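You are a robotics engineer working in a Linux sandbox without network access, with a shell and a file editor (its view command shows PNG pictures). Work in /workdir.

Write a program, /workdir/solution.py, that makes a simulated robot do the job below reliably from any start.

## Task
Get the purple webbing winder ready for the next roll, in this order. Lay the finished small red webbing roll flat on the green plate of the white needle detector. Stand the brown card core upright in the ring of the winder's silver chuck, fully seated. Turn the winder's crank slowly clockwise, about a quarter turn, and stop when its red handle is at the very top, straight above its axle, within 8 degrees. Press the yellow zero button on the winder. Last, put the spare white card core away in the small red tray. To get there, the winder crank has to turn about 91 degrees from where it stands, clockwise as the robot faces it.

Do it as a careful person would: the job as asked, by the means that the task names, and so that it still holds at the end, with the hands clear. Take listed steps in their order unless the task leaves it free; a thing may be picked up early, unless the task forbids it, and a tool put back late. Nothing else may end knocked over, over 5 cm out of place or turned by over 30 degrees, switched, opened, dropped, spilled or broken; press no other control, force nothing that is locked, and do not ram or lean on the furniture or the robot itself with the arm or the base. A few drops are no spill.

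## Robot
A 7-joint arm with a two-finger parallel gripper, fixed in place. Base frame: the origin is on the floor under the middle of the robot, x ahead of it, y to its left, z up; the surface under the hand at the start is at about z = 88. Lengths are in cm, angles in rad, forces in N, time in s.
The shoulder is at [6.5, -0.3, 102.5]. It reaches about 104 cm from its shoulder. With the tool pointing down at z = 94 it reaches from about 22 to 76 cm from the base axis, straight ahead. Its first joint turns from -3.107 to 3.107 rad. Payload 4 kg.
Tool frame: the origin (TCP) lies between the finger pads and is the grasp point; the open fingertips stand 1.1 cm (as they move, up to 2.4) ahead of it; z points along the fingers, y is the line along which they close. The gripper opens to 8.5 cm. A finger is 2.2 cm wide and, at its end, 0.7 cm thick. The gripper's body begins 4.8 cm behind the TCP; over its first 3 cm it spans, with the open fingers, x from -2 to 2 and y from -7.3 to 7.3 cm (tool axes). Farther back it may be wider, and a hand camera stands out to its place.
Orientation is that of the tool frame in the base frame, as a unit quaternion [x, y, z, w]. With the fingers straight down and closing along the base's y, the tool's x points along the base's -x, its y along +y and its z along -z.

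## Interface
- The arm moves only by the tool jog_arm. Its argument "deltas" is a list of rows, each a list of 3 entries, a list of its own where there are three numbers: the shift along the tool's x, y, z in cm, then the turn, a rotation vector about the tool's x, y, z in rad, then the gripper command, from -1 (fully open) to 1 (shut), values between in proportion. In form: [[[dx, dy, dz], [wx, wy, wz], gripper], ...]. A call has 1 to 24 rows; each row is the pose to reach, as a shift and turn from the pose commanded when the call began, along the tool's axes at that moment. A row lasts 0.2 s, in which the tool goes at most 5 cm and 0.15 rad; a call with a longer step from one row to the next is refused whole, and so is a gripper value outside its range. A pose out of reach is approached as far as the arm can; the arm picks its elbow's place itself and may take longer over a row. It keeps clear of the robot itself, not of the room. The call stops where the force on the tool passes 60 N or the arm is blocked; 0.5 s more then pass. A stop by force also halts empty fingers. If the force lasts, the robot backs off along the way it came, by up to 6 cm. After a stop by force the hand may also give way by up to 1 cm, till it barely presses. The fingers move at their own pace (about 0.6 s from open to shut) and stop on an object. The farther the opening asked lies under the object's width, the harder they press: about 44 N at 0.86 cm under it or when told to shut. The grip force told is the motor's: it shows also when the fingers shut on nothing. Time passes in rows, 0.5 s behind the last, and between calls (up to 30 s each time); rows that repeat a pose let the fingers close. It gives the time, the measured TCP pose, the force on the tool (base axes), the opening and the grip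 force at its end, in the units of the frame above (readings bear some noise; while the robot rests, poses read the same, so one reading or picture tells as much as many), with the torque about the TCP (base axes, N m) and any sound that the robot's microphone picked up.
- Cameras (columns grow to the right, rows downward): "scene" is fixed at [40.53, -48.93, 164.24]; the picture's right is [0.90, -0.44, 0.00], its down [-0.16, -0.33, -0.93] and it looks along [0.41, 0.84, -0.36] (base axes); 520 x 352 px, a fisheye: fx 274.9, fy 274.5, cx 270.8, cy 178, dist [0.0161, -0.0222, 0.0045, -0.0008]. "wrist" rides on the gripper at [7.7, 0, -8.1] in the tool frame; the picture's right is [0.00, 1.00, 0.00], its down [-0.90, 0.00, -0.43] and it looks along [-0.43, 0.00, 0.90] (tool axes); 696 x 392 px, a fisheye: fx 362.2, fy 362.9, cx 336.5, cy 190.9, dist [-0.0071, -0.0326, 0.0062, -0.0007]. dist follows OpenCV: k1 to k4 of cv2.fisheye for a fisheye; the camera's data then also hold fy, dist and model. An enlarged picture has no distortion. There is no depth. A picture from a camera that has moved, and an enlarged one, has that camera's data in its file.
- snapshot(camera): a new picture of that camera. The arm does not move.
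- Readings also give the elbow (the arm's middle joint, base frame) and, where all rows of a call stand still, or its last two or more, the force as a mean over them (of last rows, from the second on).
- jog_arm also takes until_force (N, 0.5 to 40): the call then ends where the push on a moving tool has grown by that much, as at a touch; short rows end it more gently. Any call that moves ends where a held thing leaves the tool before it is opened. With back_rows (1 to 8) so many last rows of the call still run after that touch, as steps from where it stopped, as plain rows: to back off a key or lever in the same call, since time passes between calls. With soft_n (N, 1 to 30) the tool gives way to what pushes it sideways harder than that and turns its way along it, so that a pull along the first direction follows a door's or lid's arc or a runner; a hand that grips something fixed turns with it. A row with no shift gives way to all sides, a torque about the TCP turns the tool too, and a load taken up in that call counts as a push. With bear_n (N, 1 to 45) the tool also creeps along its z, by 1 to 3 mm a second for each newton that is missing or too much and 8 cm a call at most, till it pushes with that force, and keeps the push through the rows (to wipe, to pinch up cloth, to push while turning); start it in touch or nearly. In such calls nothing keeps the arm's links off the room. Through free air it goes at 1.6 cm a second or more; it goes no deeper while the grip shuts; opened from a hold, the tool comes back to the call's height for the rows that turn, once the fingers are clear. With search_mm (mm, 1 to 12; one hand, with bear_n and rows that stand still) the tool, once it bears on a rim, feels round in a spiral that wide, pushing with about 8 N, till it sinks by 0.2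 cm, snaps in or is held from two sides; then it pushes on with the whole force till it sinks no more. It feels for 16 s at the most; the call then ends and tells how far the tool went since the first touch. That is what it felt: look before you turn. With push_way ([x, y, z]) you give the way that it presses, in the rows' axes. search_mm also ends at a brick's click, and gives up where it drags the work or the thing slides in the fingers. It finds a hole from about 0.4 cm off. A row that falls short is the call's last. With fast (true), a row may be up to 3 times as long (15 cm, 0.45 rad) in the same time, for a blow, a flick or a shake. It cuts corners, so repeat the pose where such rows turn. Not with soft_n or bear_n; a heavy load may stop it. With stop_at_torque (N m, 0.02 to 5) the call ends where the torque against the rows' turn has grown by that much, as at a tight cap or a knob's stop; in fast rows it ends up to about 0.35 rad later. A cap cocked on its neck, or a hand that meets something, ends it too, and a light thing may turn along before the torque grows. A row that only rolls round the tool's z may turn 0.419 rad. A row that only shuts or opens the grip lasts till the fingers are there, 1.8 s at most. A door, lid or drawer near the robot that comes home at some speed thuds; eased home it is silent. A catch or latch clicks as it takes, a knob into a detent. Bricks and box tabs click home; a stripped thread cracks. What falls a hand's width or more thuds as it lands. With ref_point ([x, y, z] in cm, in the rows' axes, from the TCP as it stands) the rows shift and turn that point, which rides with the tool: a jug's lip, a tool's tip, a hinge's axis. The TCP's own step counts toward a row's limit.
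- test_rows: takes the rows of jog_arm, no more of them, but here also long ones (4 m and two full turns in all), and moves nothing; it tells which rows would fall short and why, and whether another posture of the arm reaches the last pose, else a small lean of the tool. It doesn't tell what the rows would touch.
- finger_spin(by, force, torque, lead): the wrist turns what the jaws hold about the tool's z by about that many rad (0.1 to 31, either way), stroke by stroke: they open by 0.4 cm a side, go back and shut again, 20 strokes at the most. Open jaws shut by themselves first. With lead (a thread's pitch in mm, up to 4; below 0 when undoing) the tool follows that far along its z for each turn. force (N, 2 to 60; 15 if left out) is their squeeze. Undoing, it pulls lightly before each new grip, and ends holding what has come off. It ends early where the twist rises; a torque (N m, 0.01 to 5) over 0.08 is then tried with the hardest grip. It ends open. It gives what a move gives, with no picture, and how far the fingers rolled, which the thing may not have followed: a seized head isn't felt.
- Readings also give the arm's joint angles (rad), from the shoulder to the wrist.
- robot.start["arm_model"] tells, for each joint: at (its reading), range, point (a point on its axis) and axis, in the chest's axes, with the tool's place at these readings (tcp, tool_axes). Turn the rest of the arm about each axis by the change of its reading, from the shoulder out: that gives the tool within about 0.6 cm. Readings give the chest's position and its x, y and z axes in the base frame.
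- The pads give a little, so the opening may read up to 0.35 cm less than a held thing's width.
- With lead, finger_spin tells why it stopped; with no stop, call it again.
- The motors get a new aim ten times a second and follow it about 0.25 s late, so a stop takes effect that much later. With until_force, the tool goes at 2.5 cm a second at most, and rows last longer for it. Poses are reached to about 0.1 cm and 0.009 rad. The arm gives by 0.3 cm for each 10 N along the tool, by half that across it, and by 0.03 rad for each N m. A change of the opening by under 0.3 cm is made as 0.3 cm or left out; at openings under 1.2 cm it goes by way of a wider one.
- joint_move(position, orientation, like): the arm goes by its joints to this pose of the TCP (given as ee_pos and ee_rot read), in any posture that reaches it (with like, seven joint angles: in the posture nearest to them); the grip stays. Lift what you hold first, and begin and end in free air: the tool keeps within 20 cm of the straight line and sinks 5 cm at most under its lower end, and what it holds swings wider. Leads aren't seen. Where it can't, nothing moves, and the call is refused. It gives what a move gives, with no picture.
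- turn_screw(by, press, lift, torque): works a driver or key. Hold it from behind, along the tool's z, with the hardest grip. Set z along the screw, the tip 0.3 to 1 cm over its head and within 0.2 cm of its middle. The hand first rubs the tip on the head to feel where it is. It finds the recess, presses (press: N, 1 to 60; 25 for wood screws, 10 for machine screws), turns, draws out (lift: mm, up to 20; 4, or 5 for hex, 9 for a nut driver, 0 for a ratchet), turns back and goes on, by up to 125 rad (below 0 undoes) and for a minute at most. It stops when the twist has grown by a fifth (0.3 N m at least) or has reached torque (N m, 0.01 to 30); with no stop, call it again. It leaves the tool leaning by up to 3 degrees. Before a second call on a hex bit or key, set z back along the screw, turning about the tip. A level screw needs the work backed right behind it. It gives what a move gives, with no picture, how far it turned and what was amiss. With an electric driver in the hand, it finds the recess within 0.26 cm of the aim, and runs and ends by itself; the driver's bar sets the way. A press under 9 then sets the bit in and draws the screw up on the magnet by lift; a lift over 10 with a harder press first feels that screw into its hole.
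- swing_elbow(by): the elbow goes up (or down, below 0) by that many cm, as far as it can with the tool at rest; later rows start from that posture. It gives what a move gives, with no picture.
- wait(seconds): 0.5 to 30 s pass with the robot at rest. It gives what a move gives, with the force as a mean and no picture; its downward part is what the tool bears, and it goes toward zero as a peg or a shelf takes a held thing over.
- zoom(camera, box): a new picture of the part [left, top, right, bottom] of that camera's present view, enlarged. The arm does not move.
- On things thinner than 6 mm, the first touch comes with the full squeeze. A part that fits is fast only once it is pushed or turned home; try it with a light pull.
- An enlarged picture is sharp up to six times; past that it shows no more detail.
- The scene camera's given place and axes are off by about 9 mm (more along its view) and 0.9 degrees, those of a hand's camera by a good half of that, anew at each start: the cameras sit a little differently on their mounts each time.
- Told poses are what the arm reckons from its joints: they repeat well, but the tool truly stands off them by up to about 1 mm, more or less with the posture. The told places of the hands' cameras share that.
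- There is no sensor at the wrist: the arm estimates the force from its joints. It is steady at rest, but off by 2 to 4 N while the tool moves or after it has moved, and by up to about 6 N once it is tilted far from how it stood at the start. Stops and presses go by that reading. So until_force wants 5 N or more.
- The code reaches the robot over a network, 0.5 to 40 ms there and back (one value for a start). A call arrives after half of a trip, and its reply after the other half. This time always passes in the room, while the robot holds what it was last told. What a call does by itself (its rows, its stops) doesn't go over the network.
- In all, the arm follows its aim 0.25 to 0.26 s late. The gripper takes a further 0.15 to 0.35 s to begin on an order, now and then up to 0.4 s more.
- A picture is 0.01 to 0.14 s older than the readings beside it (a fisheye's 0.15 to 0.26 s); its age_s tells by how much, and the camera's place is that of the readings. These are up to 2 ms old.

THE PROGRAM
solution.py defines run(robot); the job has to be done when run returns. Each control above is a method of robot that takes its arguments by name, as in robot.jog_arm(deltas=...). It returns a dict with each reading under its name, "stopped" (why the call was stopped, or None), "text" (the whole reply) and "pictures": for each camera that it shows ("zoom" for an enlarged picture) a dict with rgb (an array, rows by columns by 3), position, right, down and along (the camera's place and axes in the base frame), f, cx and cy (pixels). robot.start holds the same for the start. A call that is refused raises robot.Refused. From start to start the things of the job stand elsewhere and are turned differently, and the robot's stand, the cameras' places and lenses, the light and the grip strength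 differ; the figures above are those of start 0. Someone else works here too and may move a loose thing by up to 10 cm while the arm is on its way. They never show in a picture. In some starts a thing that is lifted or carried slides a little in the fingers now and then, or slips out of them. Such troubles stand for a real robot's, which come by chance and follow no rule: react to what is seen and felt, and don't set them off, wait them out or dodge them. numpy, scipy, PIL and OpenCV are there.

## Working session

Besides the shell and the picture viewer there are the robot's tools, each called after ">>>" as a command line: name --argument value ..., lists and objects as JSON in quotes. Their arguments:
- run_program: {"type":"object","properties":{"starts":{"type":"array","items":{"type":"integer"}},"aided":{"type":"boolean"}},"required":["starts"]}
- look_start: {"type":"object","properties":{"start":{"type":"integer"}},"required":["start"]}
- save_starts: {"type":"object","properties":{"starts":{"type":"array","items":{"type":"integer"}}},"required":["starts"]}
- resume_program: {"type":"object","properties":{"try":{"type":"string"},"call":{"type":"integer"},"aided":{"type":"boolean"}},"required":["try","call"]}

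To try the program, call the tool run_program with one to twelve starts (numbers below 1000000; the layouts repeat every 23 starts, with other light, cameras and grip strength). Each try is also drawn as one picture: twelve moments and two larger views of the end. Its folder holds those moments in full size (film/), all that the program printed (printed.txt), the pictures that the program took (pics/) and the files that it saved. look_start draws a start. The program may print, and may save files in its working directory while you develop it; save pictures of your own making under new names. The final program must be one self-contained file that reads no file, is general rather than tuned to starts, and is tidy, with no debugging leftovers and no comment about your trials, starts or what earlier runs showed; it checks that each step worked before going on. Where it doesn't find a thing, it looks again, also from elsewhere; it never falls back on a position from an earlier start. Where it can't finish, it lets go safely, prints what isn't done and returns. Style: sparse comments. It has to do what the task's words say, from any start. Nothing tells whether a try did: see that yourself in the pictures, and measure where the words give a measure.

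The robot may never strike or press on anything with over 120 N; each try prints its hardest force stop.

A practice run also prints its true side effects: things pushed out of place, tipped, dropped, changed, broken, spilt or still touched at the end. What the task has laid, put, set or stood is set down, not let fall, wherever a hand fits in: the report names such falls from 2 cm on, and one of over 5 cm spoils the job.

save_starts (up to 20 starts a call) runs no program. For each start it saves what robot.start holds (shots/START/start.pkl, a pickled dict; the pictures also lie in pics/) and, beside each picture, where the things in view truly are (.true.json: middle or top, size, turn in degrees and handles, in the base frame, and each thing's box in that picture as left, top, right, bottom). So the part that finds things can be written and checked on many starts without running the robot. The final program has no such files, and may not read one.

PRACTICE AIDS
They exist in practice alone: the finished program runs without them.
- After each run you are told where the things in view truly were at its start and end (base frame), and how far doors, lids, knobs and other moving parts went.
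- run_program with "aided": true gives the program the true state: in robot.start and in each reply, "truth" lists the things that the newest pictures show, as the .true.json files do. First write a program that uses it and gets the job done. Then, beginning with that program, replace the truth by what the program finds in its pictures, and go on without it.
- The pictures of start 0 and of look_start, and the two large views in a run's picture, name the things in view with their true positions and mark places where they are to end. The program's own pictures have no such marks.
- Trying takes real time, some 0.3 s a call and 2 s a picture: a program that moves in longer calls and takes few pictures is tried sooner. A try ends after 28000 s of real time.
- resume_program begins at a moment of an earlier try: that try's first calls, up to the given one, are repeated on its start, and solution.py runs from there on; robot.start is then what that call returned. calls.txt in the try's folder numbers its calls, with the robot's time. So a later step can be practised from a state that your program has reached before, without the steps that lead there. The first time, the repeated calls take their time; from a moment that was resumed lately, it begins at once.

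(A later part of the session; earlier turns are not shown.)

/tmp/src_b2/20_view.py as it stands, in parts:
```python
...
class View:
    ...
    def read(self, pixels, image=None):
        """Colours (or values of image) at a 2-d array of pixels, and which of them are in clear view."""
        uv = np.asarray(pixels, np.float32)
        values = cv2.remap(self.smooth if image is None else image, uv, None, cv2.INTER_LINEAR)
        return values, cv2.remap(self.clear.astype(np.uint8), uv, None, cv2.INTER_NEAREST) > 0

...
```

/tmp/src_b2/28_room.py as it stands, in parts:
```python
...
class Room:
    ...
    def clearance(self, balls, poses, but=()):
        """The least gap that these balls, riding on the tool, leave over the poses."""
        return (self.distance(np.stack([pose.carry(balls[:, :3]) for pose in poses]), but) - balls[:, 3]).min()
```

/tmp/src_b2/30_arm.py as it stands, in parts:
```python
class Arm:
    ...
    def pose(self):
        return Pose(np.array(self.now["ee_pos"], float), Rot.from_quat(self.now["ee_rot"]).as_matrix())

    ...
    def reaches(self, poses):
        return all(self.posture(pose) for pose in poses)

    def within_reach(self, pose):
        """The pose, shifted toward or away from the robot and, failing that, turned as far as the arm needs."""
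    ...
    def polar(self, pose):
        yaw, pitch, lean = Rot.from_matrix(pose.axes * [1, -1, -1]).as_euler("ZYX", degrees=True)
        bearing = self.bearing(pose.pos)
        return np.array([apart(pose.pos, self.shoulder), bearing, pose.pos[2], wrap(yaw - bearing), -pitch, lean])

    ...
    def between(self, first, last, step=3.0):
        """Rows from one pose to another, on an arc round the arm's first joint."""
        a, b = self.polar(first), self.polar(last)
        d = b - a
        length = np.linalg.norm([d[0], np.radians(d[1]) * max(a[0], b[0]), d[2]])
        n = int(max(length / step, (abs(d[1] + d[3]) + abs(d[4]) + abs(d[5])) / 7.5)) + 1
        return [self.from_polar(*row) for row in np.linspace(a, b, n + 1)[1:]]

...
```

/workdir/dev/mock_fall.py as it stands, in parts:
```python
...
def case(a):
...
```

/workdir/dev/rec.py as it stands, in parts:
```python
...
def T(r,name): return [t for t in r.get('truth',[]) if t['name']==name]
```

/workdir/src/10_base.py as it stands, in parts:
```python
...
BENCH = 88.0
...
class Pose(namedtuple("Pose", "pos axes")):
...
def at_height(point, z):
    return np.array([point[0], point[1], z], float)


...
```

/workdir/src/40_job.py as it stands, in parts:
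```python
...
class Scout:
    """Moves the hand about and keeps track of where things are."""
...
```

```bash
cd /workdir && cat > /tmp/d.py <<'E'
import sys; sys.argv=['x','0']
exec(open('/workdir/dev/mock_fall.py').read().split("from multiprocessing import Pool\nkinds")[0])
R=Scout.route; cnt=[0]
def route(s,goal,balls):
    r=R(s,goal,balls)
    if r is None and cnt[0]<3:
        cnt[0]+=1; arm=s.arm; start=arm.pose
        print('NOROUTE',arm.polar(start),arm.polar(goal),bool(s.hold),s.room.clearance(balls,[start]),s.room.clearance(balls,[goal]),file=sys.stderr)
        for z in np.arange(max(start.pos[2], goal.pos[2]), BENCH + 40, 4):
            first, last = (arm.within_reach(Pose(at_height(pose.pos, z), pose.axes)) for pose in (start, goal))
            up, across, down = arm.between(start, first), arm.between(first, last), arm.between(last, goal)
            print(' ',round(z),arm.polar(first),[arm.reaches(x) for x in(up[1:],across,down)],np.array([s.room.clearance(balls,x) for x in (arm.between(start, first, 1),across,down)]),file=sys.stderr)
    return r
Scout.route=route
E_=Scout.examine
def ex(s,name):
    print('examine',name,s.lies[name],s.arm.robot.T[name],file=sys.stderr); E_(s,name)
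Scout.examine=ex
print(case(('lying',26))[1][:400]); cnt[0]=0; Scout.examine=E_
import signal; _a=signal.alarm; signal.alarm=lambda t:_a(15)
print(case(('lying',37))[1][:400])
E
OMP_NUM_THREADS=1 python /tmp/d.py
```

```text
26 L19 b [-16.35  22.93   2.6 ] ax [-0.99 -0.12  0.  ] FAIL Failed('the brown core was not found')['take_stock', 'ex', 'examine', 'search'] rows 316 calls 33 bad 0 10s bG y42 t-0 l0 gap2.2 as1.7 | bG y91 t35 l0 gap1.3 as0.0 
37 L3 w [-17.2   -5.24   2.6 ] ax [ 0.99 -0.12  0.  ] FAIL ZeroDivisionError('division by zero')['stow_core', 'put', 'set_down', 'bring', 'travel', 'route', 'route', 'clearance', 'distance', '<lambda>', 'outside', '_amax', '<lambda>'] rows 115 calls 12 bad 0 15s wG y-46 t35 l0 gap1.1 as0.0 examine brown core Lie(centre=array([39.45, 29.93, 90.81]), axis=array([-0.67,  0.75, -0.  ])) Lie(centre=array([39.45, 29.93, 90.81]), axis=array([-0.67,  0.75, -0.  ]))
NOROUTE [44.9  40.48 97.84 91.31 35.    0.  ] [ 63.46  29.97 106.18 -89.97 -55.    -0.  ] True 4.388430906486066 1.8000000000000058
  106 [ 44.9   40.48 106.18  91.31  35.     0.  ] [True, False, True] [4.43 1.   1.8 ]
  110 [ 44.9   40.48 110.18  91.31  35.     0.  ] [True, False, True] [4.43 4.75 1.8 ]
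  114 [ 44.9   40.48 114.18  91.31  35.     0.  ] [True, False, True] [4.43 9.38 1.8 ]
  118 [ 44.9   40.48 118.18  91.31  35.     0.  ] [True, False, True] [ 4.44 14.98  1.8 ]
  122 [ 38.9   40.48 122.18  91.31  35.     0.  ] [True, True, False] [ 4.64 20.69  1.8 ]
  126 [ 44.9   40.48 126.18  73.05  35.    -0.  ] [True, True, False] [ 4.43 19.87  1.8 ]
examine brown core Lie(centre=array([ 60.8 ,  32.  , 102.15]), axis=array([ 0., -0., -1.])) Lie(centre=array([ 60.8 ,  32.  , 102.15]), axis=array([ 0., -0., -1.]))
NOROUTE [ 62.64  33.45 105.47 101.55 -55.     0.  ] [ 60.09  39.22 117.36   0.    28.     0.  ] False 1.5685163142221432 11.322449962747498
  117 [ 62.64  33.45 117.36 101.55 -55.     0.  ] [True, False, True] [ 1.9  10.87 11.32]
  121 [ 60.64  33.45 121.36 101.55 -55.     0.  ] [True, False, True] [ 1.8  14.74 11.32]
  125 [ 57.64  33.45 125.36 101.55 -55.     0.  ] [True, False, True] [ 1.73 18.73 11.32]
NOROUTE [ 62.64  33.45 105.47 101.55 -55.     0.  ] [ 60.09  21.31 117.36   0.    28.     0.  ] False 1.5685163142221432 11.322449962747495
  117 [ 62.64  33.45 117.36 101.55 -55.     0.  ] [True, False, True] [ 1.9  10.66 11.32]
  121 [ 60.64  33.45 121.36 101.55 -55.     0.  ] [True, False, True] [ 1.8  14.66 11.32]
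  125 [ 57.64  33.45 125.36 101.55 -55.     0.  ] [True, False, True] [ 1.73 18.66 11.32]
NOROUTE [ 34.43  39.45  97.63 -46.43  35.     0.  ] [ 31.39  43.3   99.28 -88.3  -55.     0.  ] True 1.289811502720808 1.8222720326088386
  99 [ 34.43  39.45  99.28 -46.43  35.     0.  ] [True, True, True] [ 0.54 -1.23  1.82]
  103 [ 34.43  39.45 103.28 -46.43  35.     0.  ] [True, True, True] [0.11 0.15 1.33]
  107 [ 34.43  39.45 107.28 -46.43  35.     0.  ] [True, True, True] [0.13 1.29 1.42]
  111 [ 34.43  39.45 111.28 -46.43  35.     0.  ] [True, True, True] [0.13 4.28 1.37]
  115 [ 34.43  39.45 115.28 -46.43  35.     0.  ] [True, True, True] [0.13 7.42 1.42]
  119 [ 34.43  39.45 119.28 -46.43  35.     0.  ] [True, True, True] [ 0.13 11.29  0.73]
  123 [ 34.43  39.45 123.28 -46.43  35.     0.  ] [True, True, True] [ 0.13 15.04  0.92]
  127 [ 34.43  39.45 127.28 -46.43  35.     0.  ] [True, True, True] [ 0.13 19.2   0.79]
NOROUTE [ 34.43  39.45  97.63 -46.43  35.     0.  ] [ 28.34  37.07  99.28  52.93 -55.    -0.  ] True 1.289811502720808 0.8949400004394321
  99 [ 34.43  39.45  99.28 -46.43  35.     0.  ] [True, True, True] [ 0.54 -1.96  0.89]
  103 [ 34.43  39.45 103.28 -46.43  35.     0.  ] [True, True, True] [ 0.11 -0.25  0.89]
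  107 [ 34.43  39.45 107.28 -46.43  35.     0.  ] [True, True, True] [0.13 1.48 0.89]
  111 [ 34.43  39.45 111.28 -46.43  35.     0.  ] [True, True, True] [0.13 4.73 0.89]
  115 [ 34.43  39.45 115.28 -46.43  35.     0.  ] [True, True, True] [0.13 8.19 0.89]
  119 [ 34.43  39.45 119.28 -46.43  35.     0.  ] [True, True, True] [ 0.13 12.02  0.89]
  123 [ 34.43  39.45 123.28 -46.43  35.     0.  ] [True, True, True] [ 0.13 15.73  0.89]
  127 [ 34.43  39.45 127.28 -46.43  35.     0.  ] [True, True, True] [ 0.13 19.95  0.89]
NOROUTE [ 34.43  39.45  97.63 -46.43  35.     0.  ] [  31.3    43.31   99.28 -103.31  -55.      0.  ] True 1.289811502720808 3.1287006949177782
  99 [ 34.43  39.45  99.28 -46.43  35.     0.  ] [True, True, True] [ 0.54 -1.34  3.13]
  103 [ 34.43  39.45 103.28 -46.43  35.     0.  ] [True, True, True] [0.11 0.16 2.77]
  107 [ 34.43  39.45 107.28 -46.43  35.     0.  ] [True, True, True] [0.13 1.29 2.49]
  111 [ 34.43  39.45 111.28 -46.43  35.     0.  ] [True, True, True] [0.13 4.46 2.4 ]
  115 [ 34.43  39.45 115.28 -46.43  35.     0.  ] [True, True, True] [0.13 7.5  2.49]
  119 [ 34.43  39.45 119.28 -46.43  35.     0.  ] [True, True, True] [ 0.13 11.07  2.5 ]
  123 [ 34.43  39.45 123.28 -46.43  35.     0.  ] [True, True, True] [ 0.13 14.8   2.49]
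  127 [ 34.43  39.45 127.28 -46.43  35.     0.  ] [True, False, True] [ 0.13 18.    1.39]
```

```bash
cd /workdir && wc -l src/*.py dev/*.py && cat src/10_base.py src/30_arm.py
```

```text
   183 src/10_base.py
   284 src/20_view.py
   187 src/25_find.py
    97 src/28_room.py
   121 src/30_arm.py
   614 src/40_job.py
    78 dev/arm.py
    50 dev/base.py
    27 dev/bench.py
    11 dev/bench_make.py
    86 dev/cam.py
    16 dev/e1.py
    31 dev/e2.py
    58 dev/e3.py
    25 dev/e4.py
    47 dev/e5.py
    14 dev/e6.py
     9 dev/e7.py
    15 dev/joints.py
    16 dev/layouts.py
    12 dev/main1.py
    50 dev/main2.py
    21 dev/main3.py
    76 dev/mock.py
    37 dev/mock_fall.py
    36 dev/off.py
    24 dev/rec.py
    14 dev/states.py
    15 dev/t_bias.py
    19 dev/t_chuck.py
    23 dev/t_cores.py
    19 dev/t_dbg.py
    17 dev/t_dbg2.py
    38 dev/t_fall.py
    19 dev/t_hand.py
    26 dev/t_pair.py
  2415 total
"""Ready the webbing winder: roll off, fresh core on, crank up, counter zeroed, spare core away.

Lengths are in cm and angles in degrees. Things are found with the hand camera; the sizes below
describe the things themselves, with heights counted from the bench top.
"""
from collections import namedtuple
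from contextlib import suppress
from functools import partial
from itertools import chain, islice, product

import cv2
import numpy as np
from scipy.ndimage import map_coordinates
from scipy.optimize import least_squares
from scipy.spatial.transform import Rotation as Rot

UP = np.array([0.0, 0.0, 1.0])
BENCH = 88.0

Tube = namedtuple("Tube", "outer inner height")
CORE = Tube(2.61, 1.94, 5.5)
ROLL = Tube(5.47, 1.9, 2.5)
RED, BROWN, WHITE, TRAY, CRANK = "red roll", "brown core", "white core", "red tray", "crank"
TUBES = {RED: ROLL, BROWN: CORE, WHITE: CORE}
TRAY_SIZE = np.array([15.0, 10.0, 5.5])
TRAY_WALL = 0.35
PLATE_TOP, PANEL_HEIGHT = 6.3, 14.0
CLUTTER_TOP = 7.0

# The winder's own frame lies on the bench under the chuck, with x toward the zero button.
PLATTER_RADIUS, PLATTER_TOP = 5.93, 11.4
RING_INNER, RING_OUTER, RING_TOP = 3.17, 3.84, 12.6
BUTTON, BUTTON_X, BUTTON_TOP = Tube(1.14, 0, 0.4), 15.0, 16.9
HANDLE, HANDLE_X = Tube(1.3, 0, 7.8), -13.6
AXLE_HEIGHT, CRANK_LENGTH, CRANK_X = 9.5, 6.0, -8.7
WINDER_BOXES = [
    ((-10.0, -11.3, 0), (47.0, 11.3, 2.0)),
    ((-7.6, -6.6, 0), (7.6, 6.6, 11.0)),
    ((10.0, -4.8, 0), (18.5, 4.8, 16.2)),
    ((3.8, -7.0, 11.0), (20.0, -4.2, 15.8)),
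    ((20.0, -10.5, 0), (46.0, 10.5, 18.0)),
]

CAMERA_PLACE = np.array([7.7, 0.0, -8.1])
CAMERA_GAZE = np.array([-0.43, 0.0, 0.903])
PAD_EDGES = [((1.0, 4.45, 0.87), (1.0, 4.8, 0.87)), ((0.6, 4.245, 1.08), (-0.6, 4.245, 1.08)),
             ((-1.045, 4.245, 0.4), (-1.045, 4.245, -2.0)), ((1.1, 4.84, 0.7), (1.1, 4.84, 0.3))]
FULLY_OPEN = 8.5
HOVER = 6.7
EDGE_POINTS = 72


class Failed(Exception):
    """The job cannot go on."""


class Mishap(Failed):
    """A step went wrong, but may be tried again."""


class NoWay(Mishap):
    """A move would not be clear or within reach."""


Lie = namedtuple("Lie", "centre axis")
Edge = namedtuple("Edge", "points outward shows dark_inside", defaults=(True, False))


class Fit(namedtuple("Fit", "x seen met")):
    def good(self, least_seen, least_met):
        return self.seen >= least_seen and self.met >= least_met * self.seen


class Pose(namedtuple("Pose", "pos axes")):
    def shifted(self, by):
        return Pose(self.pos + by, self.axes)

    def carry(self, points):
        return self.pos + points @ self.axes.T


def turn(axis, degrees):
    c, s = np.cos(np.radians(degrees)), np.sin(np.radians(degrees))
    return np.roll([[1, 0, 0], [0, c, -s], [0, s, c]], "xyz".index(axis), (0, 1))


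def hand(yaw, tilt, lean=0.0):
    """Tool axes: fingers down, the camera's side toward yaw, the tips tilted that way."""
    return turn("z", yaw) @ turn("y", -tilt) @ turn("x", lean) * [1, -1, -1]


def wrap(degrees):
    return (degrees + 180) % 360 - 180


def heading(degrees):
    a = np.radians(degrees)
    return np.stack([np.cos(a), np.sin(a), np.zeros_like(a)], -1)


def direction(vector):
    return np.degrees(np.arctan2(vector[1], vector[0]))


def at_height(point, z):
    return np.array([point[0], point[1], z], float)


def apart(a, b):
    return float(np.hypot(a[0] - b[0], a[1] - b[1]))


def unit(vector):
    return vector / np.linalg.norm(vector)


def slant(axis):
    return np.degrees(np.arccos(min(abs(axis[2]), 1.0)))


def alike(a, b, cm, degrees):
    return np.linalg.norm(a.centre - b.centre) < cm and abs(a.axis @ b.axis) > np.cos(np.radians(degrees))


def upright_to(axis):
    """The least rotation that takes the vertical to the axis."""
    x, y, z = axis
    k = 1 / max(1 + z, 1e-9)
    return np.array([[1 - k * x * x, -k * x * y, x], [-k * x * y, 1 - k * y * y, y], [-x, -y, z]])


def circle(centre, radius, axis=UP, n=48):
    return centre + radius * heading(np.arange(n) * 360 / n) @ upright_to(axis).T


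def cylinder(tube, lie, n=32):
    return np.vstack([circle(lie.centre + s * lie.axis * tube.height / 2, tube.outer, lie.axis, n) for s in (-1, 1)])


def rim(centre, radius, axis=UP):
    outward = circle(0, 1, axis, EDGE_POINTS)
    return Edge(centre + radius * outward, outward)


def box_corners(foot, yaw, size):
    corners = np.array([[x, y, z] for x in (-0.5, 0.5) for y in (-0.5, 0.5) for z in (0, 1)])
    return foot + (corners * size) @ turn("z", yaw).T


def tip_reach(opening):
    """How far the fingertips stand ahead of the TCP."""
    return np.sqrt(5.75 ** 2 - (opening / 2 - 0.57) ** 2) - 3.3


def finger_parts(opening):
    """The links of both fingers in the tool frame, each as (ball centres, ball radius)."""
    y, z = opening / 2, tip_reach(opening)
    swing = np.arctan2(z + 3.3, y - 0.57) - np.arctan2(4.4, 3.7) - 0.13
    knuckle = (3.06 + 3.18 * np.cos(swing), -8.35 + 3.18 * np.sin(swing))
    inner, outer = (y + 0.75, z - 4.45), (y + 2.55, z - 5.1)
    bars = [((y + 0.38, z - 0.38), (y + 0.38, z - 3.5), 0.38, 1.1),
            ((y + 0.6, z - 1.5), (y + 0.7, z - 3.8), 0.55, 1.1),
            (inner, outer, 0.6, 1.4), (outer, knuckle, 0.65, 1.4), (inner, (1.3, -7.75), 0.6, 1.95)]
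    parts = []
    for side in (-1, 1):
        for a, b, radius, half in bars:
            n = int(apart(a, b) / 0.9) + 2
            parts.append((np.array([[x, side * p[0], p[1]] for p in np.linspace(a, b, n)
                                    for x in (radius - half, 0, half - radius)]), radius))
    return parts


def hand_balls(opening):
    """Fingers, gripper body, camera and wrist as rows of x, y, z, radius in the tool frame."""
    body = [[0, 0, -10.2, 3.9], [0, 0, -13, 4.2], [0, 0, -17, 4.5], [0, 0, -22, 4.5], [0, 0, -27, 4.7],
            [0, 0, -31, 5.5], [-4.6, 0, -7.6, 2.2], [-4.6, 0, -9.2, 2.2], [8.3, 0, -9.2, 2.1],
            [5.5, 0, -11, 1.3], [6, 2.5, -15.5, 2.6], [6, -2.5, -15.5, 2.6]]
    return np.vstack([np.c_[p, np.full(len(p), r)] for p, r in finger_parts(opening)] + [body])


def tube_balls(tube, lie):
    ends = cylinder(Tube(tube.outer - 0.3, 0, tube.height - 0.6), lie, int(7 * tube.outer))
    return np.c_[ends, np.full(len(ends), 0.3)]


class Arm:
    """Moves the tool through poses, each a pair of position and axes in the base frame."""

    def __init__(self, robot):
        self.robot, self.now, self.opening = robot, robot.start, FULLY_OPEN
        model = robot.start["arm_model"]
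        joints = np.array(model["point"])
        self.shoulder = np.array(robot.start["chest position"]) + [*joints[0, :2], joints[1, 2]]
        self.links = np.linalg.norm(np.diff([*joints[[1, 3, 5]], model["tcp"]], axis=0), axis=1)

    @property
    def pose(self):
        return Pose(np.array(self.now["ee_pos"], float), Rot.from_quat(self.now["ee_rot"]).as_matrix())

    def bearing(self, point):
        return direction(point[:2] - self.shoulder[:2])

    def posture(self, pose, slack=0.0):
        """Joint angles that reach the pose with the elbow up and some slack to the limits, or None."""
        upper, fore, tool = self.links
        to_wrist = pose.pos - tool * pose.axes[:, 2] - self.shoulder
        far = np.linalg.norm(to_wrist)
        if not 26 + slack < far < upper + fore - 0.8 - slack or np.hypot(*to_wrist[:2]) < 12 + slack:
            return None
        q1 = np.arctan2(to_wrist[1], to_wrist[0])
        q2 = np.arccos(to_wrist[2] / far) - np.arccos((upper ** 2 + far ** 2 - fore ** 2) / (2 * upper * far))
        q4 = np.pi - np.arccos((upper ** 2 + fore ** 2 - far ** 2) / (2 * upper * fore))
        wrist = turn("y", -np.degrees(q2 + q4)) @ turn("z", -np.degrees(q1)) @ pose.axes * [-1, -1, 1]
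        q5, q6, q7 = (-np.arctan2(wrist[1, 2], wrist[0, 2]), np.arccos(np.clip(wrist[2, 2], -1, 1)),
                      -np.arctan2(wrist[2, 1], -wrist[2, 0]))
        if min(2.0 - abs(q5), q6 - 0.25, 1.99 - q6, 2.85 - abs(q7)) > 0.04 * slack:
            return [float(q) for q in (q1, q2, 0, q4, q5, q6, q7)]
        return None

    def reaches(self, poses):
        return all(self.posture(pose) for pose in poses)

    def within_reach(self, pose):
        """The pose, shifted toward or away from the robot and, failing that, turned as far as the arm needs."""
        r, bearing, z, *angles = self.polar(pose)
        for share in np.linspace(0, 1, 6):
            eased = (1 - share) * np.array(angles) + [0, 35 * share, 0]
            for shift in sorted(range(-20, 21), key=abs):
                near = self.from_polar(r + shift, bearing, z, *eased)
                if self.posture(near, 1.0):
                    return near
        return pose

    def polar(self, pose):
        yaw, pitch, lean = Rot.from_matrix(pose.axes * [1, -1, -1]).as_euler("ZYX", degrees=True)
        bearing = self.bearing(pose.pos)
        return np.array([apart(pose.pos, self.shoulder), bearing, pose.pos[2], wrap(yaw - bearing), -pitch, lean])

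    def from_polar(self, r, bearing, z, yaw, tilt, lean):
        return Pose(at_height(self.shoulder + r * heading(bearing), z), hand(bearing + yaw, tilt, lean))

    def between(self, first, last, step=3.0):
        """Rows from one pose to another, on an arc round the arm's first joint."""
        a, b = self.polar(first), self.polar(last)
        d = b - a
        length = np.linalg.norm([d[0], np.radians(d[1]) * max(a[0], b[0]), d[2]])
        n = int(max(length / step, (abs(d[1] + d[3]) + abs(d[4]) + abs(d[5])) / 7.5)) + 1
        return [self.from_polar(*row) for row in np.linspace(a, b, n + 1)[1:]]

    def call(self, control, **arguments):
        try:
            self.now = control(**arguments)
        except self.robot.Refused as refusal:
            raise NoWay(f"a move was refused ({refusal})") from refusal

    def follow(self, poses, **options):
        """Returns whether the tool got to the last pose without a stop."""
        grip = float(np.clip(1 - 2 * self.opening / FULLY_OPEN, -1, 1))
        while poses:
            pos, axes = self.pose
            poses = self.between(self.pose, poses[0]) + poses[1:]
            batch, poses = poses[:24], poses[24:]
            self.call(self.robot.jog_arm, **options, deltas=[
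                [(axes.T @ (p - pos)).tolist(), Rot.from_matrix(axes.T @ r).as_rotvec().tolist(), grip]
                for p, r in batch])
            if self.now["stopped"] or np.linalg.norm(self.pose.pos - batch[-1].pos) > 1.5:
                return False
        return True

    def move(self, pose, step=3.0, **options):
        return self.follow(self.between(self.pose, pose, step), **options)

    def swing(self, pose):
        self.call(self.robot.joint_move, position=pose.pos.tolist(), like=self.posture(pose),
                  orientation=Rot.from_matrix(pose.axes).as_quat().tolist())

    def raise_elbow(self):
        """The elbow drifts aside and down as the hand turns; bring it back up."""
        posture = self.posture(self.pose)
        sag = self.shoulder[2] + self.links[0] * np.cos(posture[1]) - self.now["elbow"][2] if posture else 0
        if sag > 2:
            self.call(self.robot.swing_elbow, by=float(sag))

    def twisted(self):
        return abs(self.now["joint angles"][2]) > 1.3

    def grip(self, opening):
        self.opening = opening
        self.follow([self.pose] * 2)
        return self.now["grip_width"]

    def holds(self, width):
        """Whether the fingers press on something of about that width."""
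        return (self.now["gripper_force"] > 2 and -0.4 < self.now["grip_width"] - width < 1
                and "left the tool" not in str(self.now["stopped"]))

    def look(self, mount):
        self.follow([self.pose])  # a picture is older than its readings, so the arm has to be at rest
        return View(self.robot.snapshot(camera="wrist")["pictures"]["wrist"], self.pose, self.now["grip_width"], mount)

    def viewpoint(self, target, distance, yaw, tilt):
        """A pose from which the camera looks at the target; yaw counts from the target's bearing."""
        axes = hand(self.bearing(target) + yaw, tilt)
        return self.within_reach(Pose(target - axes @ (CAMERA_PLACE + distance * CAMERA_GAZE), axes))
```

```bash
cd /workdir && sed -n 1,420p src/40_job.py
```

```text
Grip = namedtuple("Grip", "pose opening squeeze width merit")
Hold = namedtuple("Hold", "name lie grip")
HOME = Pose(np.array([40, 10, BENCH + 46]), hand(0, 28))


def in_tool(pose, lie):
    return Lie((lie.centre - pose.pos) @ pose.axes, lie.axis @ pose.axes)


def in_base(pose, lie):
    return Lie(pose.carry(lie.centre), pose.axes @ lie.axis)


def backed(pose, by):
    return pose.shifted(-by * pose.axes[:, 2])


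def line(first, last, step):
    n = int(np.linalg.norm(last.pos - first.pos) / step) + 1
    return [Pose(pos, last.axes) for pos in np.linspace(first.pos, last.pos, n + 1)[1:]]


def wall_grips(tube, lie):
    """Grips with one finger in a tube's hole: they can be firm without crushing it."""
    top = lie.axis * np.copysign(1, lie.axis[2])
    bite, wall = min(2.7, tube.height - 0.5), tube.outer - tube.inner
    for tilt, yaw in product((0, 12, 24), range(0, 360, 15)):
        axes = upright_to(top) @ hand(yaw, tilt)
        middle = lie.centre + (tube.height - bite) / 2 * top - (tip_reach(wall) - bite / 2) * axes[:, 2]
        for side in (-1, 1):
            pose = Pose(middle + side * (tube.inner + wall / 2) * axes[:, 1], axes)
            yield Grip(pose, wall + 2.3, 0.0, wall, -0.01 * tilt)


def girth_grips(tube, lie):
    """Light grips across a tube on its side, slanted so that the hand can stand it up."""
    width = 2 * tube.outer
    for top in (lie.axis, -lie.axis):
        frame = turn("z", direction(top)) @ turn("y", np.degrees(np.arccos(top[2])))
        for tilt, spin, back in product((35, 45, 55, 65, 80, 95), (0, 20, -20), (0.4, 1.1)):
            for axes in (frame @ hand(spin, tilt), frame @ hand(spin + 180, -tilt)):
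                yield Grip(backed(Pose(lie.centre + 0.8 * top, axes), back), width + 1.9, width - 0.3, width,
                           -0.005 * (abs(tilt - 45) + abs(spin)) - 0.3 * back)


def end_grips(tube, lie):
    """Light grips on both ends of a tube that lies against something."""
    for side, tilt in product((90, -90), (0, 20, -20, 40, -40)):
        axes = hand(direction(lie.axis) + side, tilt)
        yield Grip(backed(Pose(lie.centre, axes), 1.6), tube.height + 1.9, tube.height - 0.3, tube.height,
                   -0.4 - 0.005 * abs(tilt))


def grips(tube, lie):
    if slant(lie.axis) < 55:
        yield from wall_grips(tube, lie)
    if slant(lie.axis) > 35 and tube == CORE:
        yield from girth_grips(tube, lie)
    if slant(lie.axis) > 80 and tube == CORE:
        yield from end_grips(tube, lie)


class Scout:
    """Moves the hand about and keeps track of where things are."""

    def __init__(self, robot):
        self.arm = Arm(robot)
        self.mount = np.zeros(6)
        self.room = self.winder = self.plate = self.tray = self.wood = self.crank = self.hold = None
        self.lies, self.views, self.unsure = {}, [], set()

    def balls(self):
        if not self.hold:
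            return hand_balls(self.arm.opening)
        return np.vstack([hand_balls(self.hold.grip.width), tube_balls(TUBES[self.hold.name], self.hold.lie)])

    def route(self, goal, balls):
        """Rows up, across and down, at the least height that keeps well off everything, or None."""
        arm, start = self.arm, self.arm.pose
        ends = self.room.clearance(balls, [start, goal]) - 0.2
        for margin, z in product((1.0, 0.2), np.arange(max(start.pos[2], goal.pos[2]), BENCH + 55, 2)):
            first, last = (arm.within_reach(Pose(at_height(pose.pos, z), pose.axes)) for pose in (start, goal))
            up, across, down = arm.between(start, first), arm.between(first, last), arm.between(last, goal)
            if (arm.reaches(up[1:] + across + down) and self.room.clearance(balls, across) > margin + 1.3
                    and self.room.clearance(balls, arm.between(start, first, 1) + arm.between(last, goal, 1))
                    > min(margin, ends)):
                return up + up[-1:] + across + across[-1:] + down
        return None

    def travel(self, goal):
        arm = self.arm
        rows = arm.posture(goal) and (self.route(goal, self.balls()) if self.room else arm.between(arm.pose, goal))
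        if not rows:
            raise NoWay("there is no clear way for the hand")
        arrived = arm.follow(rows)
        self.check_hold()
        if not arrived:
            raise Mishap("the hand was stopped on its way")
        arm.raise_elbow()

    def check_hold(self):
        if self.hold and not self.arm.holds(self.hold.grip.width):
            name, lie = self.hold.name, in_base(self.arm.pose, self.hold.lie)
            self.hold = None
            self.lies[name] = Lie(at_height(lie.centre, BENCH + 10), UP)
            self.unsure.add(name)
            raise Mishap(f"the {name} slipped out of the fingers")

    def look(self):
        view = self.arm.look(self.mount)
        self.check_hold()
        if self.hold:
            tube, lie = TUBES[self.hold.name], in_base(view.tool, self.hold.lie)
            if tube == CORE:
                fit = measure_tube([view], tube, lie)
                if fit.good(0.3, 0.75) and not alike(fit.x, lie, 0.3, 3):
                    lie = fit.x
                    self.hold = self.hold._replace(lie=in_tool(view.tool, lie))
            view.hide(cylinder(tube, lie), 0.5)
        if self.room:
            self.room.note(view)
        self.views = self.views[-24:] + [view]
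        return view

    def look_at(self, target, distance, yaw=0, tilt=28):
        for farther in (0, 3, 6, 10):
            pose = self.arm.viewpoint(target, distance + farther, yaw, tilt)
            if not self.room or self.room.clearance(self.balls(), [pose]) > 2.5:
                self.travel(pose)
                return self.look()
        raise NoWay("there is no room to look from")

    def beside(self, target, way):
        """A point 10 cm off the target; the way counts from the target's bearing."""
        return target + 10 * heading(self.arm.bearing(target) + way)

    def tour(self, stations):
        for station in stations:
            try:
                yield self.look_at(*station)
            except NoWay:
                continue

    def search(self, what, finder, near=None, recent=0, aslant=False):
        """The finder's result in one of the recent views, else in new ones: near the place, then all over."""
        stations = [] if near is None or aslant else [(near, 27)]
        if near is not None:
            stations += [(self.beside(near, way), 26) for way in (90, -90, 180)]
            stations += [(near, 27, yaw, 45) for yaw in (-60, 60)]
        stations += [(at_height(self.arm.shoulder + reach * heading(bearing), BENCH), distance, yaw, tilt)
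                     for reach, distance, yaw, tilt in ((45, 42, 0, 28), (62, 42, 0, 48), (42, 36, -70, 25),
                                                        (56, 36, 70, 25))
                     for bearing in (60, 30, 0, -30)]
        for view in chain(self.views[::-1][:recent], self.tour(stations)):
            found = finder(view)
            if found is not None:
                return found
        raise Failed(f"the {what} was not found")

    def survey(self):
        arm = self.arm
        arm.move(arm.pose.shifted(max(0, BENCH + 34 - arm.pose.pos[2]) * UP))
        arm.swing(HOME)
        self.look()

        def roll_on_chuck(view):
            return find_roll(view, BENCH + RING_TOP + ROLL.height / 2)

        chuck = at_height(self.search(RED, roll_on_chuck, recent=1).centre, BENCH)
        front = chuck - 10 * heading(arm.bearing(chuck)) + 10 * heading(arm.bearing(chuck) + 110)
        for turned in (0, 25, -25):
            for station in ((front, 42, 70 + turned, 18), (chuck + 12 * UP, 34, turned - 10, 50),
                            (front, 42, turned - 80, 18)):
                self.look_at(*station)
            self.mount, sound = calibrate(self.views[-7:], front)
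            if sound:
                break
        else:
            raise Failed("the camera could not be calibrated")
        for view in self.views:
            view.remount(self.mount)
        self.wood = np.median(np.concatenate(
            [warmth(view.smooth[colour_mask(view.rgb, "brown") & view.clear]) for view in self.views]))

        roll = self.search(RED, roll_on_chuck, chuck + 15 * UP, recent=4)
        chuck = at_height(roll.centre, BENCH)
        button = self.search("zero button", lambda view: find_button(view, chuck),
                             chuck + BUTTON_TOP * UP + 8 * heading(arm.bearing(chuck)), recent=4)
        crank_views = self.views[-3:]
        middle, yaw, _ = self.search("green plate", find_plate, recent=99)
        self.look_at(middle - 12 * heading(yaw), 40, 0, 42)
        self.plate = self.search("green plate", find_plate, recent=99)

        self.room = Room(chuck)
        for view in self.views:
            self.room.note(view)
        self.room.put("detector", detector_solids(*self.plate))
        self.note_winder(chuck, button)
        self.remember(RED, roll)
        self.measure_crank(crank_views)
        self.locate_tray(recent=99)
        for name in (BROWN, WHITE):
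            self.remember(name, self.search(name, lambda view: self.spot(name, view, BENCH + CORE.height / 2),
                                            recent=99))

    def note_winder(self, chuck, button):
        self.winder = Winder(chuck, button)
        self.room.put("winder", self.winder.solids())

    def note_crank(self, angle):
        self.crank = angle
        handle, *rest = self.winder.crank_solids(angle)
        self.room.put("handle", [handle])
        self.room.put(CRANK, rest)

    def remember(self, name, lie):
        self.lies[name] = lie
        self.room.put(name, [rod_solid(*lie, TUBES[name].outer, TUBES[name].height)])

    def spot(self, name, view, z):
        """Where the roll or a core stands upright in this view with its middle at the height z, or None."""
        if name == RED:
            return find_roll(view, z)
        for kind, lie in find_cores(view, z, self.wood):
            if (kind == name and (self.room.gap(circle(lie.centre, 4.5)) > 0).mean() > 0.25
                    and self.room.distance(lie.centre, [name, "clutter"]) > 1):
                return lie
        return None

    def suspects(self, name, view):
        """The lies in which the roll or a core seems to show in one view, the likeliest first."""
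        tube, tried = TUBES[name], []

        def likely(lie):
            return (self.room.distance(lie.centre, [name, "clutter"]) > 0.3
                    and self.room.distance(lie.centre, [name]) < tube.outer + 1.5
                    and (name == RED or core_kind(view, lie, self.wood) == name))

        def guesses():
            yield 0.6, [self.lies[name]]
            if name != RED:
                yield 0.75, [lie for _, lie in find_cores(view, BENCH + CORE.height / 2, self.wood)]
            yield 0.75, roll_guesses(view) if name == RED else core_guesses(view)

        for least, batch in guesses():
            fits = [measure_tube([view], tube, guess) for guess in batch if likely(guess)]
            for fit in sorted(fits, key=lambda fit: -fit.met):
                if fit.good(0.5, least) and likely(fit.x) and not any(alike(fit.x, lie, 1, 25) for lie in tried):
                    tried.append(fit.x)
                    yield fit.x

    def confirm(self, name, view, rough):
        """The lie near the rough one that fits both this view and a new one from aside, or None."""
        sight, expected = unit(rough.centre - view.pos), self.lies[name]
        starts = [Lie(rough.centre + deeper * sight, rough.axis) for deeper in (0, 1.5, -1.5)]
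        starts += [expected] if alike(rough, expected, 3, 40) else []
        points = sorted((self.beside(rough.centre, way) for way in (90, -90, 180)), key=lambda point: -point @ sight)
        for other in self.tour((point, 25) for point in points[:2]):
            fit = max((measure_tube([view, other], TUBES[name], start) for start in starts), key=lambda fit: fit.met)
            if (fit.good(0.6, 0.68 if alike(fit.x, expected, 0.7, 6) else 0.78)
                    and unit(fit.x.centre - other.pos) @ sight < np.cos(np.radians(14))):
                return fit.x if slant(fit.x.axis) > 3 else Lie(fit.x.centre, UP)
        return None

    def examine(self, name):
        """Find the roll or a core, however it lies."""
        def finder(view):
            found = (self.confirm(name, view, rough) for rough in islice(self.suspects(name, view), 2))
            return next(filter(None, found), None)

        self.remember(name, self.search(name, finder, self.lies[name].centre, aslant=True))

    def locate_tray(self, recent=0):
        self.tray = self.search(TRAY, find_tray, self.tray and self.tray[0] + TRAY_SIZE[2] * UP, recent)
        self.room.put(TRAY, tray_solids(*self.tray))

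    def measure_crank(self, views=()):
        target = self.winder.point([HANDLE_X, 0, AXLE_HEIGHT + 3])
        stations = [(target + side * self.winder.axes[:, 1], 27, yaw, tilt)
                    for yaw, tilt in ((-self.arm.bearing(target), 25), (50, 35), (-60, 35)) for side in (10, -10)]
        fresh, views = self.tour(stations), list(views)
        while len(views) < 2 or (angle := find_handle(views, self.winder)) is None:
            views = views[-1:] + [next(fresh, None)]
            if views[-1] is None:
                raise Failed("the crank's handle was not found")
        self.note_crank(angle)

    def doubt_surroundings(self):
        places = {TRAY: self.tray[0], **{name: lie.centre for name, lie in self.lies.items()}}
        self.unsure |= {CRANK, *(name for name, place in places.items() if apart(place, self.arm.pose.pos) < 15)}

    def take_stock(self):
        """Look again at whatever may have moved; what has fallen comes first."""
        if self.arm.twisted():
            self.travel(HOME)
            self.arm.swing(HOME)
        for name in sorted((RED, WHITE, TRAY, BROWN, CRANK), key=lambda name: name in self.room.solids):
            if name in self.unsure:
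                {TRAY: self.locate_tray, CRANK: self.measure_crank}.get(name, partial(self.examine, name))()
                self.unsure.remove(name)


class Carrier(Scout):
    """Takes the roll and the cores and sets them down."""

    OVERHEAD = {RED: 2.5, BROWN: RING_TOP - PLATTER_TOP + 1.8, WHITE: TRAY_SIZE[2] + 2}

    def placings(self, name, held, opening, spots):
        """Poses that give a thing, held so, the lie of one of the spots, the best first."""
        level = upright_to(hand(0, 0) @ held.axis * -np.copysign(1, held.axis[2])).T @ hand(0, 0)
        hand_only, thing = hand_balls(opening), tube_balls(TUBES[name], held)
        options = []
        for (rank, spot), yaw in product(enumerate(spots), range(-180, 180, 15)):
            axes = upright_to(spot.axis) @ turn("z", yaw) @ level
            pose = Pose(spot.centre - axes @ held.centre, axes)
            over = pose.shifted(self.OVERHEAD[name] * UP)
            if self.arm.reaches([pose, over, backed(pose, 4)]):
                gap = min(self.room.clearance(hand_only, [pose, backed(pose, 2), backed(pose, 4), over], [name]),
                          self.room.clearance(thing, [over], [name]))
                if gap > 0.1:
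                    options.append((min(gap, 1.2) - 0.05 * rank - 0.001 * abs(self.arm.polar(pose)[3]), pose))
        return [pose for _, pose in sorted(options, key=lambda option: -option[0])]

    def way_out(self, name, grip, held):
        """The gap and the rows of the clearest way to lift a thing free, straight up or after a shift aside."""
        tube, but = TUBES[name], [name, "bench"]
        thing = tube_balls(tube, held)
        balls = np.vstack([hand_balls(grip.width), thing])
        overlap = max(0, 0.3 - self.room.clearance(thing, [grip.pose], but))
        raised, options = grip.pose.shifted(1.2 * UP), []
        for aside in [np.zeros(3), *circle(0, 2, n=8), *circle(0, 4.5, n=12)]:
            rows = line(raised, raised.shifted(aside), 0.8)
            rows += line(rows[-1], self.arm.within_reach(rows[-1].shifted(tube.height * UP)), 0.8)
            if self.arm.reaches(rows):
                gap = self.room.clearance(balls, rows, but) + overlap
                options.append((min(gap, 1.0) - 0.03 * np.linalg.norm(aside), [raised] + rows))
                if gap > 1:
                    break
        return max(options, key=lambda option: option[0], default=(-1, None))

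    def plan_grip(self, name, spots):
        """The grip and way out that leave the most room and let the thing be set down on one of the spots."""
        lie, ranked = self.lies[name], []
        for grip in grips(TUBES[name], lie):
            way_in = [backed(grip.pose, by) for by in (0, 1.2, 2.5, 4.5, HOVER)]
            if self.arm.reaches([way_in[0], way_in[-1], grip.pose.shifted(1.2 * UP)]):
                balls = hand_balls(grip.opening)
                gap = min(self.room.clearance(balls, way_in, [name, "bench"]),
                          2 * self.room.clearance(balls, way_in[:1], [name]))
                if gap > 0:
                    ranked.append((min(gap, 1.2) + grip.merit - 0.001 * abs(self.arm.polar(grip.pose)[3]), grip))
        best, placeable = (-9, None, None), {}
        for merit, grip in sorted(ranked, key=lambda option: -option[0]):
            if merit <= best[0] + 0.25:
                break
            held = in_tool(grip.pose, lie)
            kind = tuple(np.round(np.r_[held], 1))
            if kind not in placeable:
                placeable[kind] = bool(self.placings(name, held, grip.opening, spots))
            if placeable[kind]:
                room_out, rows = self.way_out(name, grip, held)
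                if (room_out > 0 and merit + room_out - 1 > best[0]
                        and self.route(backed(grip.pose, HOVER), hand_balls(grip.opening))):
                    best = (merit + room_out - 1, grip, rows)
        if best[1] is None:
            raise NoWay(f"there is no room to take the {name}")
        return best[1:]

    def approach(self, name, spots):
        """Bring the open fingers over a thing that is seen to be still there; returns the grip and way out."""
        for attempt in range(5):
            lie = self.lies[name]
            grip, way_out = self.plan_grip(name, spots)
            self.arm.opening = grip.opening
            self.travel(backed(grip.pose, HOVER))
            seen = self.spot(name, self.look(), lie.centre[2]) if slant(lie.axis) < 3 else lie
            if seen is None and attempt == 0:
                self.examine(name)
                continue
            self.remember(name, seen or lie)
            shift = self.lies[name].centre - lie.centre
            if np.linalg.norm(shift) < 0.6:
                return grip._replace(pose=grip.pose.shifted(shift)), [row.shifted(shift) for row in way_out]
        raise Mishap(f"the {name} does not stay in its place")

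    def take(self, name, spots):
        arm = self.arm
        grip, way_out = self.approach(name, spots)
        arm.move(backed(grip.pose, HOVER - 2))
        if arm.follow(line(arm.pose, grip.pose, 0.4), until_force=8):
            arm.grip(grip.squeeze)
        if not arm.holds(grip.width):
            arm.grip(grip.opening)
            arm.move(backed(grip.pose, HOVER), 1.5)
            raise Mishap(f"the fingers missed the {name}")
        self.hold = Hold(name, in_tool(grip.pose, self.lies[name]), grip)
        del self.room.solids[name]
        lifted = arm.follow(way_out)
        self.check_hold()
        if not lifted:
            raise Mishap(f"the {name} caught on something")

    def bring(self, spots):
        """Carry the held thing over one of the spots; returns the pose that sets it down there."""
        name, held, grip = self.hold
        for pose in self.placings(name, held, grip.opening, spots)[:6]:
            try:
                self.travel(pose.shifted(self.OVERHEAD[name] * UP))
                return pose
            except NoWay:
                continue
        raise NoWay(f"there is no room to set the {name} down")

    def lower(self, pose):
        """Lower the held thing till it touches; returns by how much the hand is then above the pose."""
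        arm, near = self.arm, pose.shifted(1.6 * UP)
        arm.move(Pose(at_height(pose.pos, arm.pose.pos[2]), pose.axes))
        arm.follow(line(arm.pose, near, 0.45) + line(near, pose.shifted(-1.2 * UP), 0.2), until_force=7)
```

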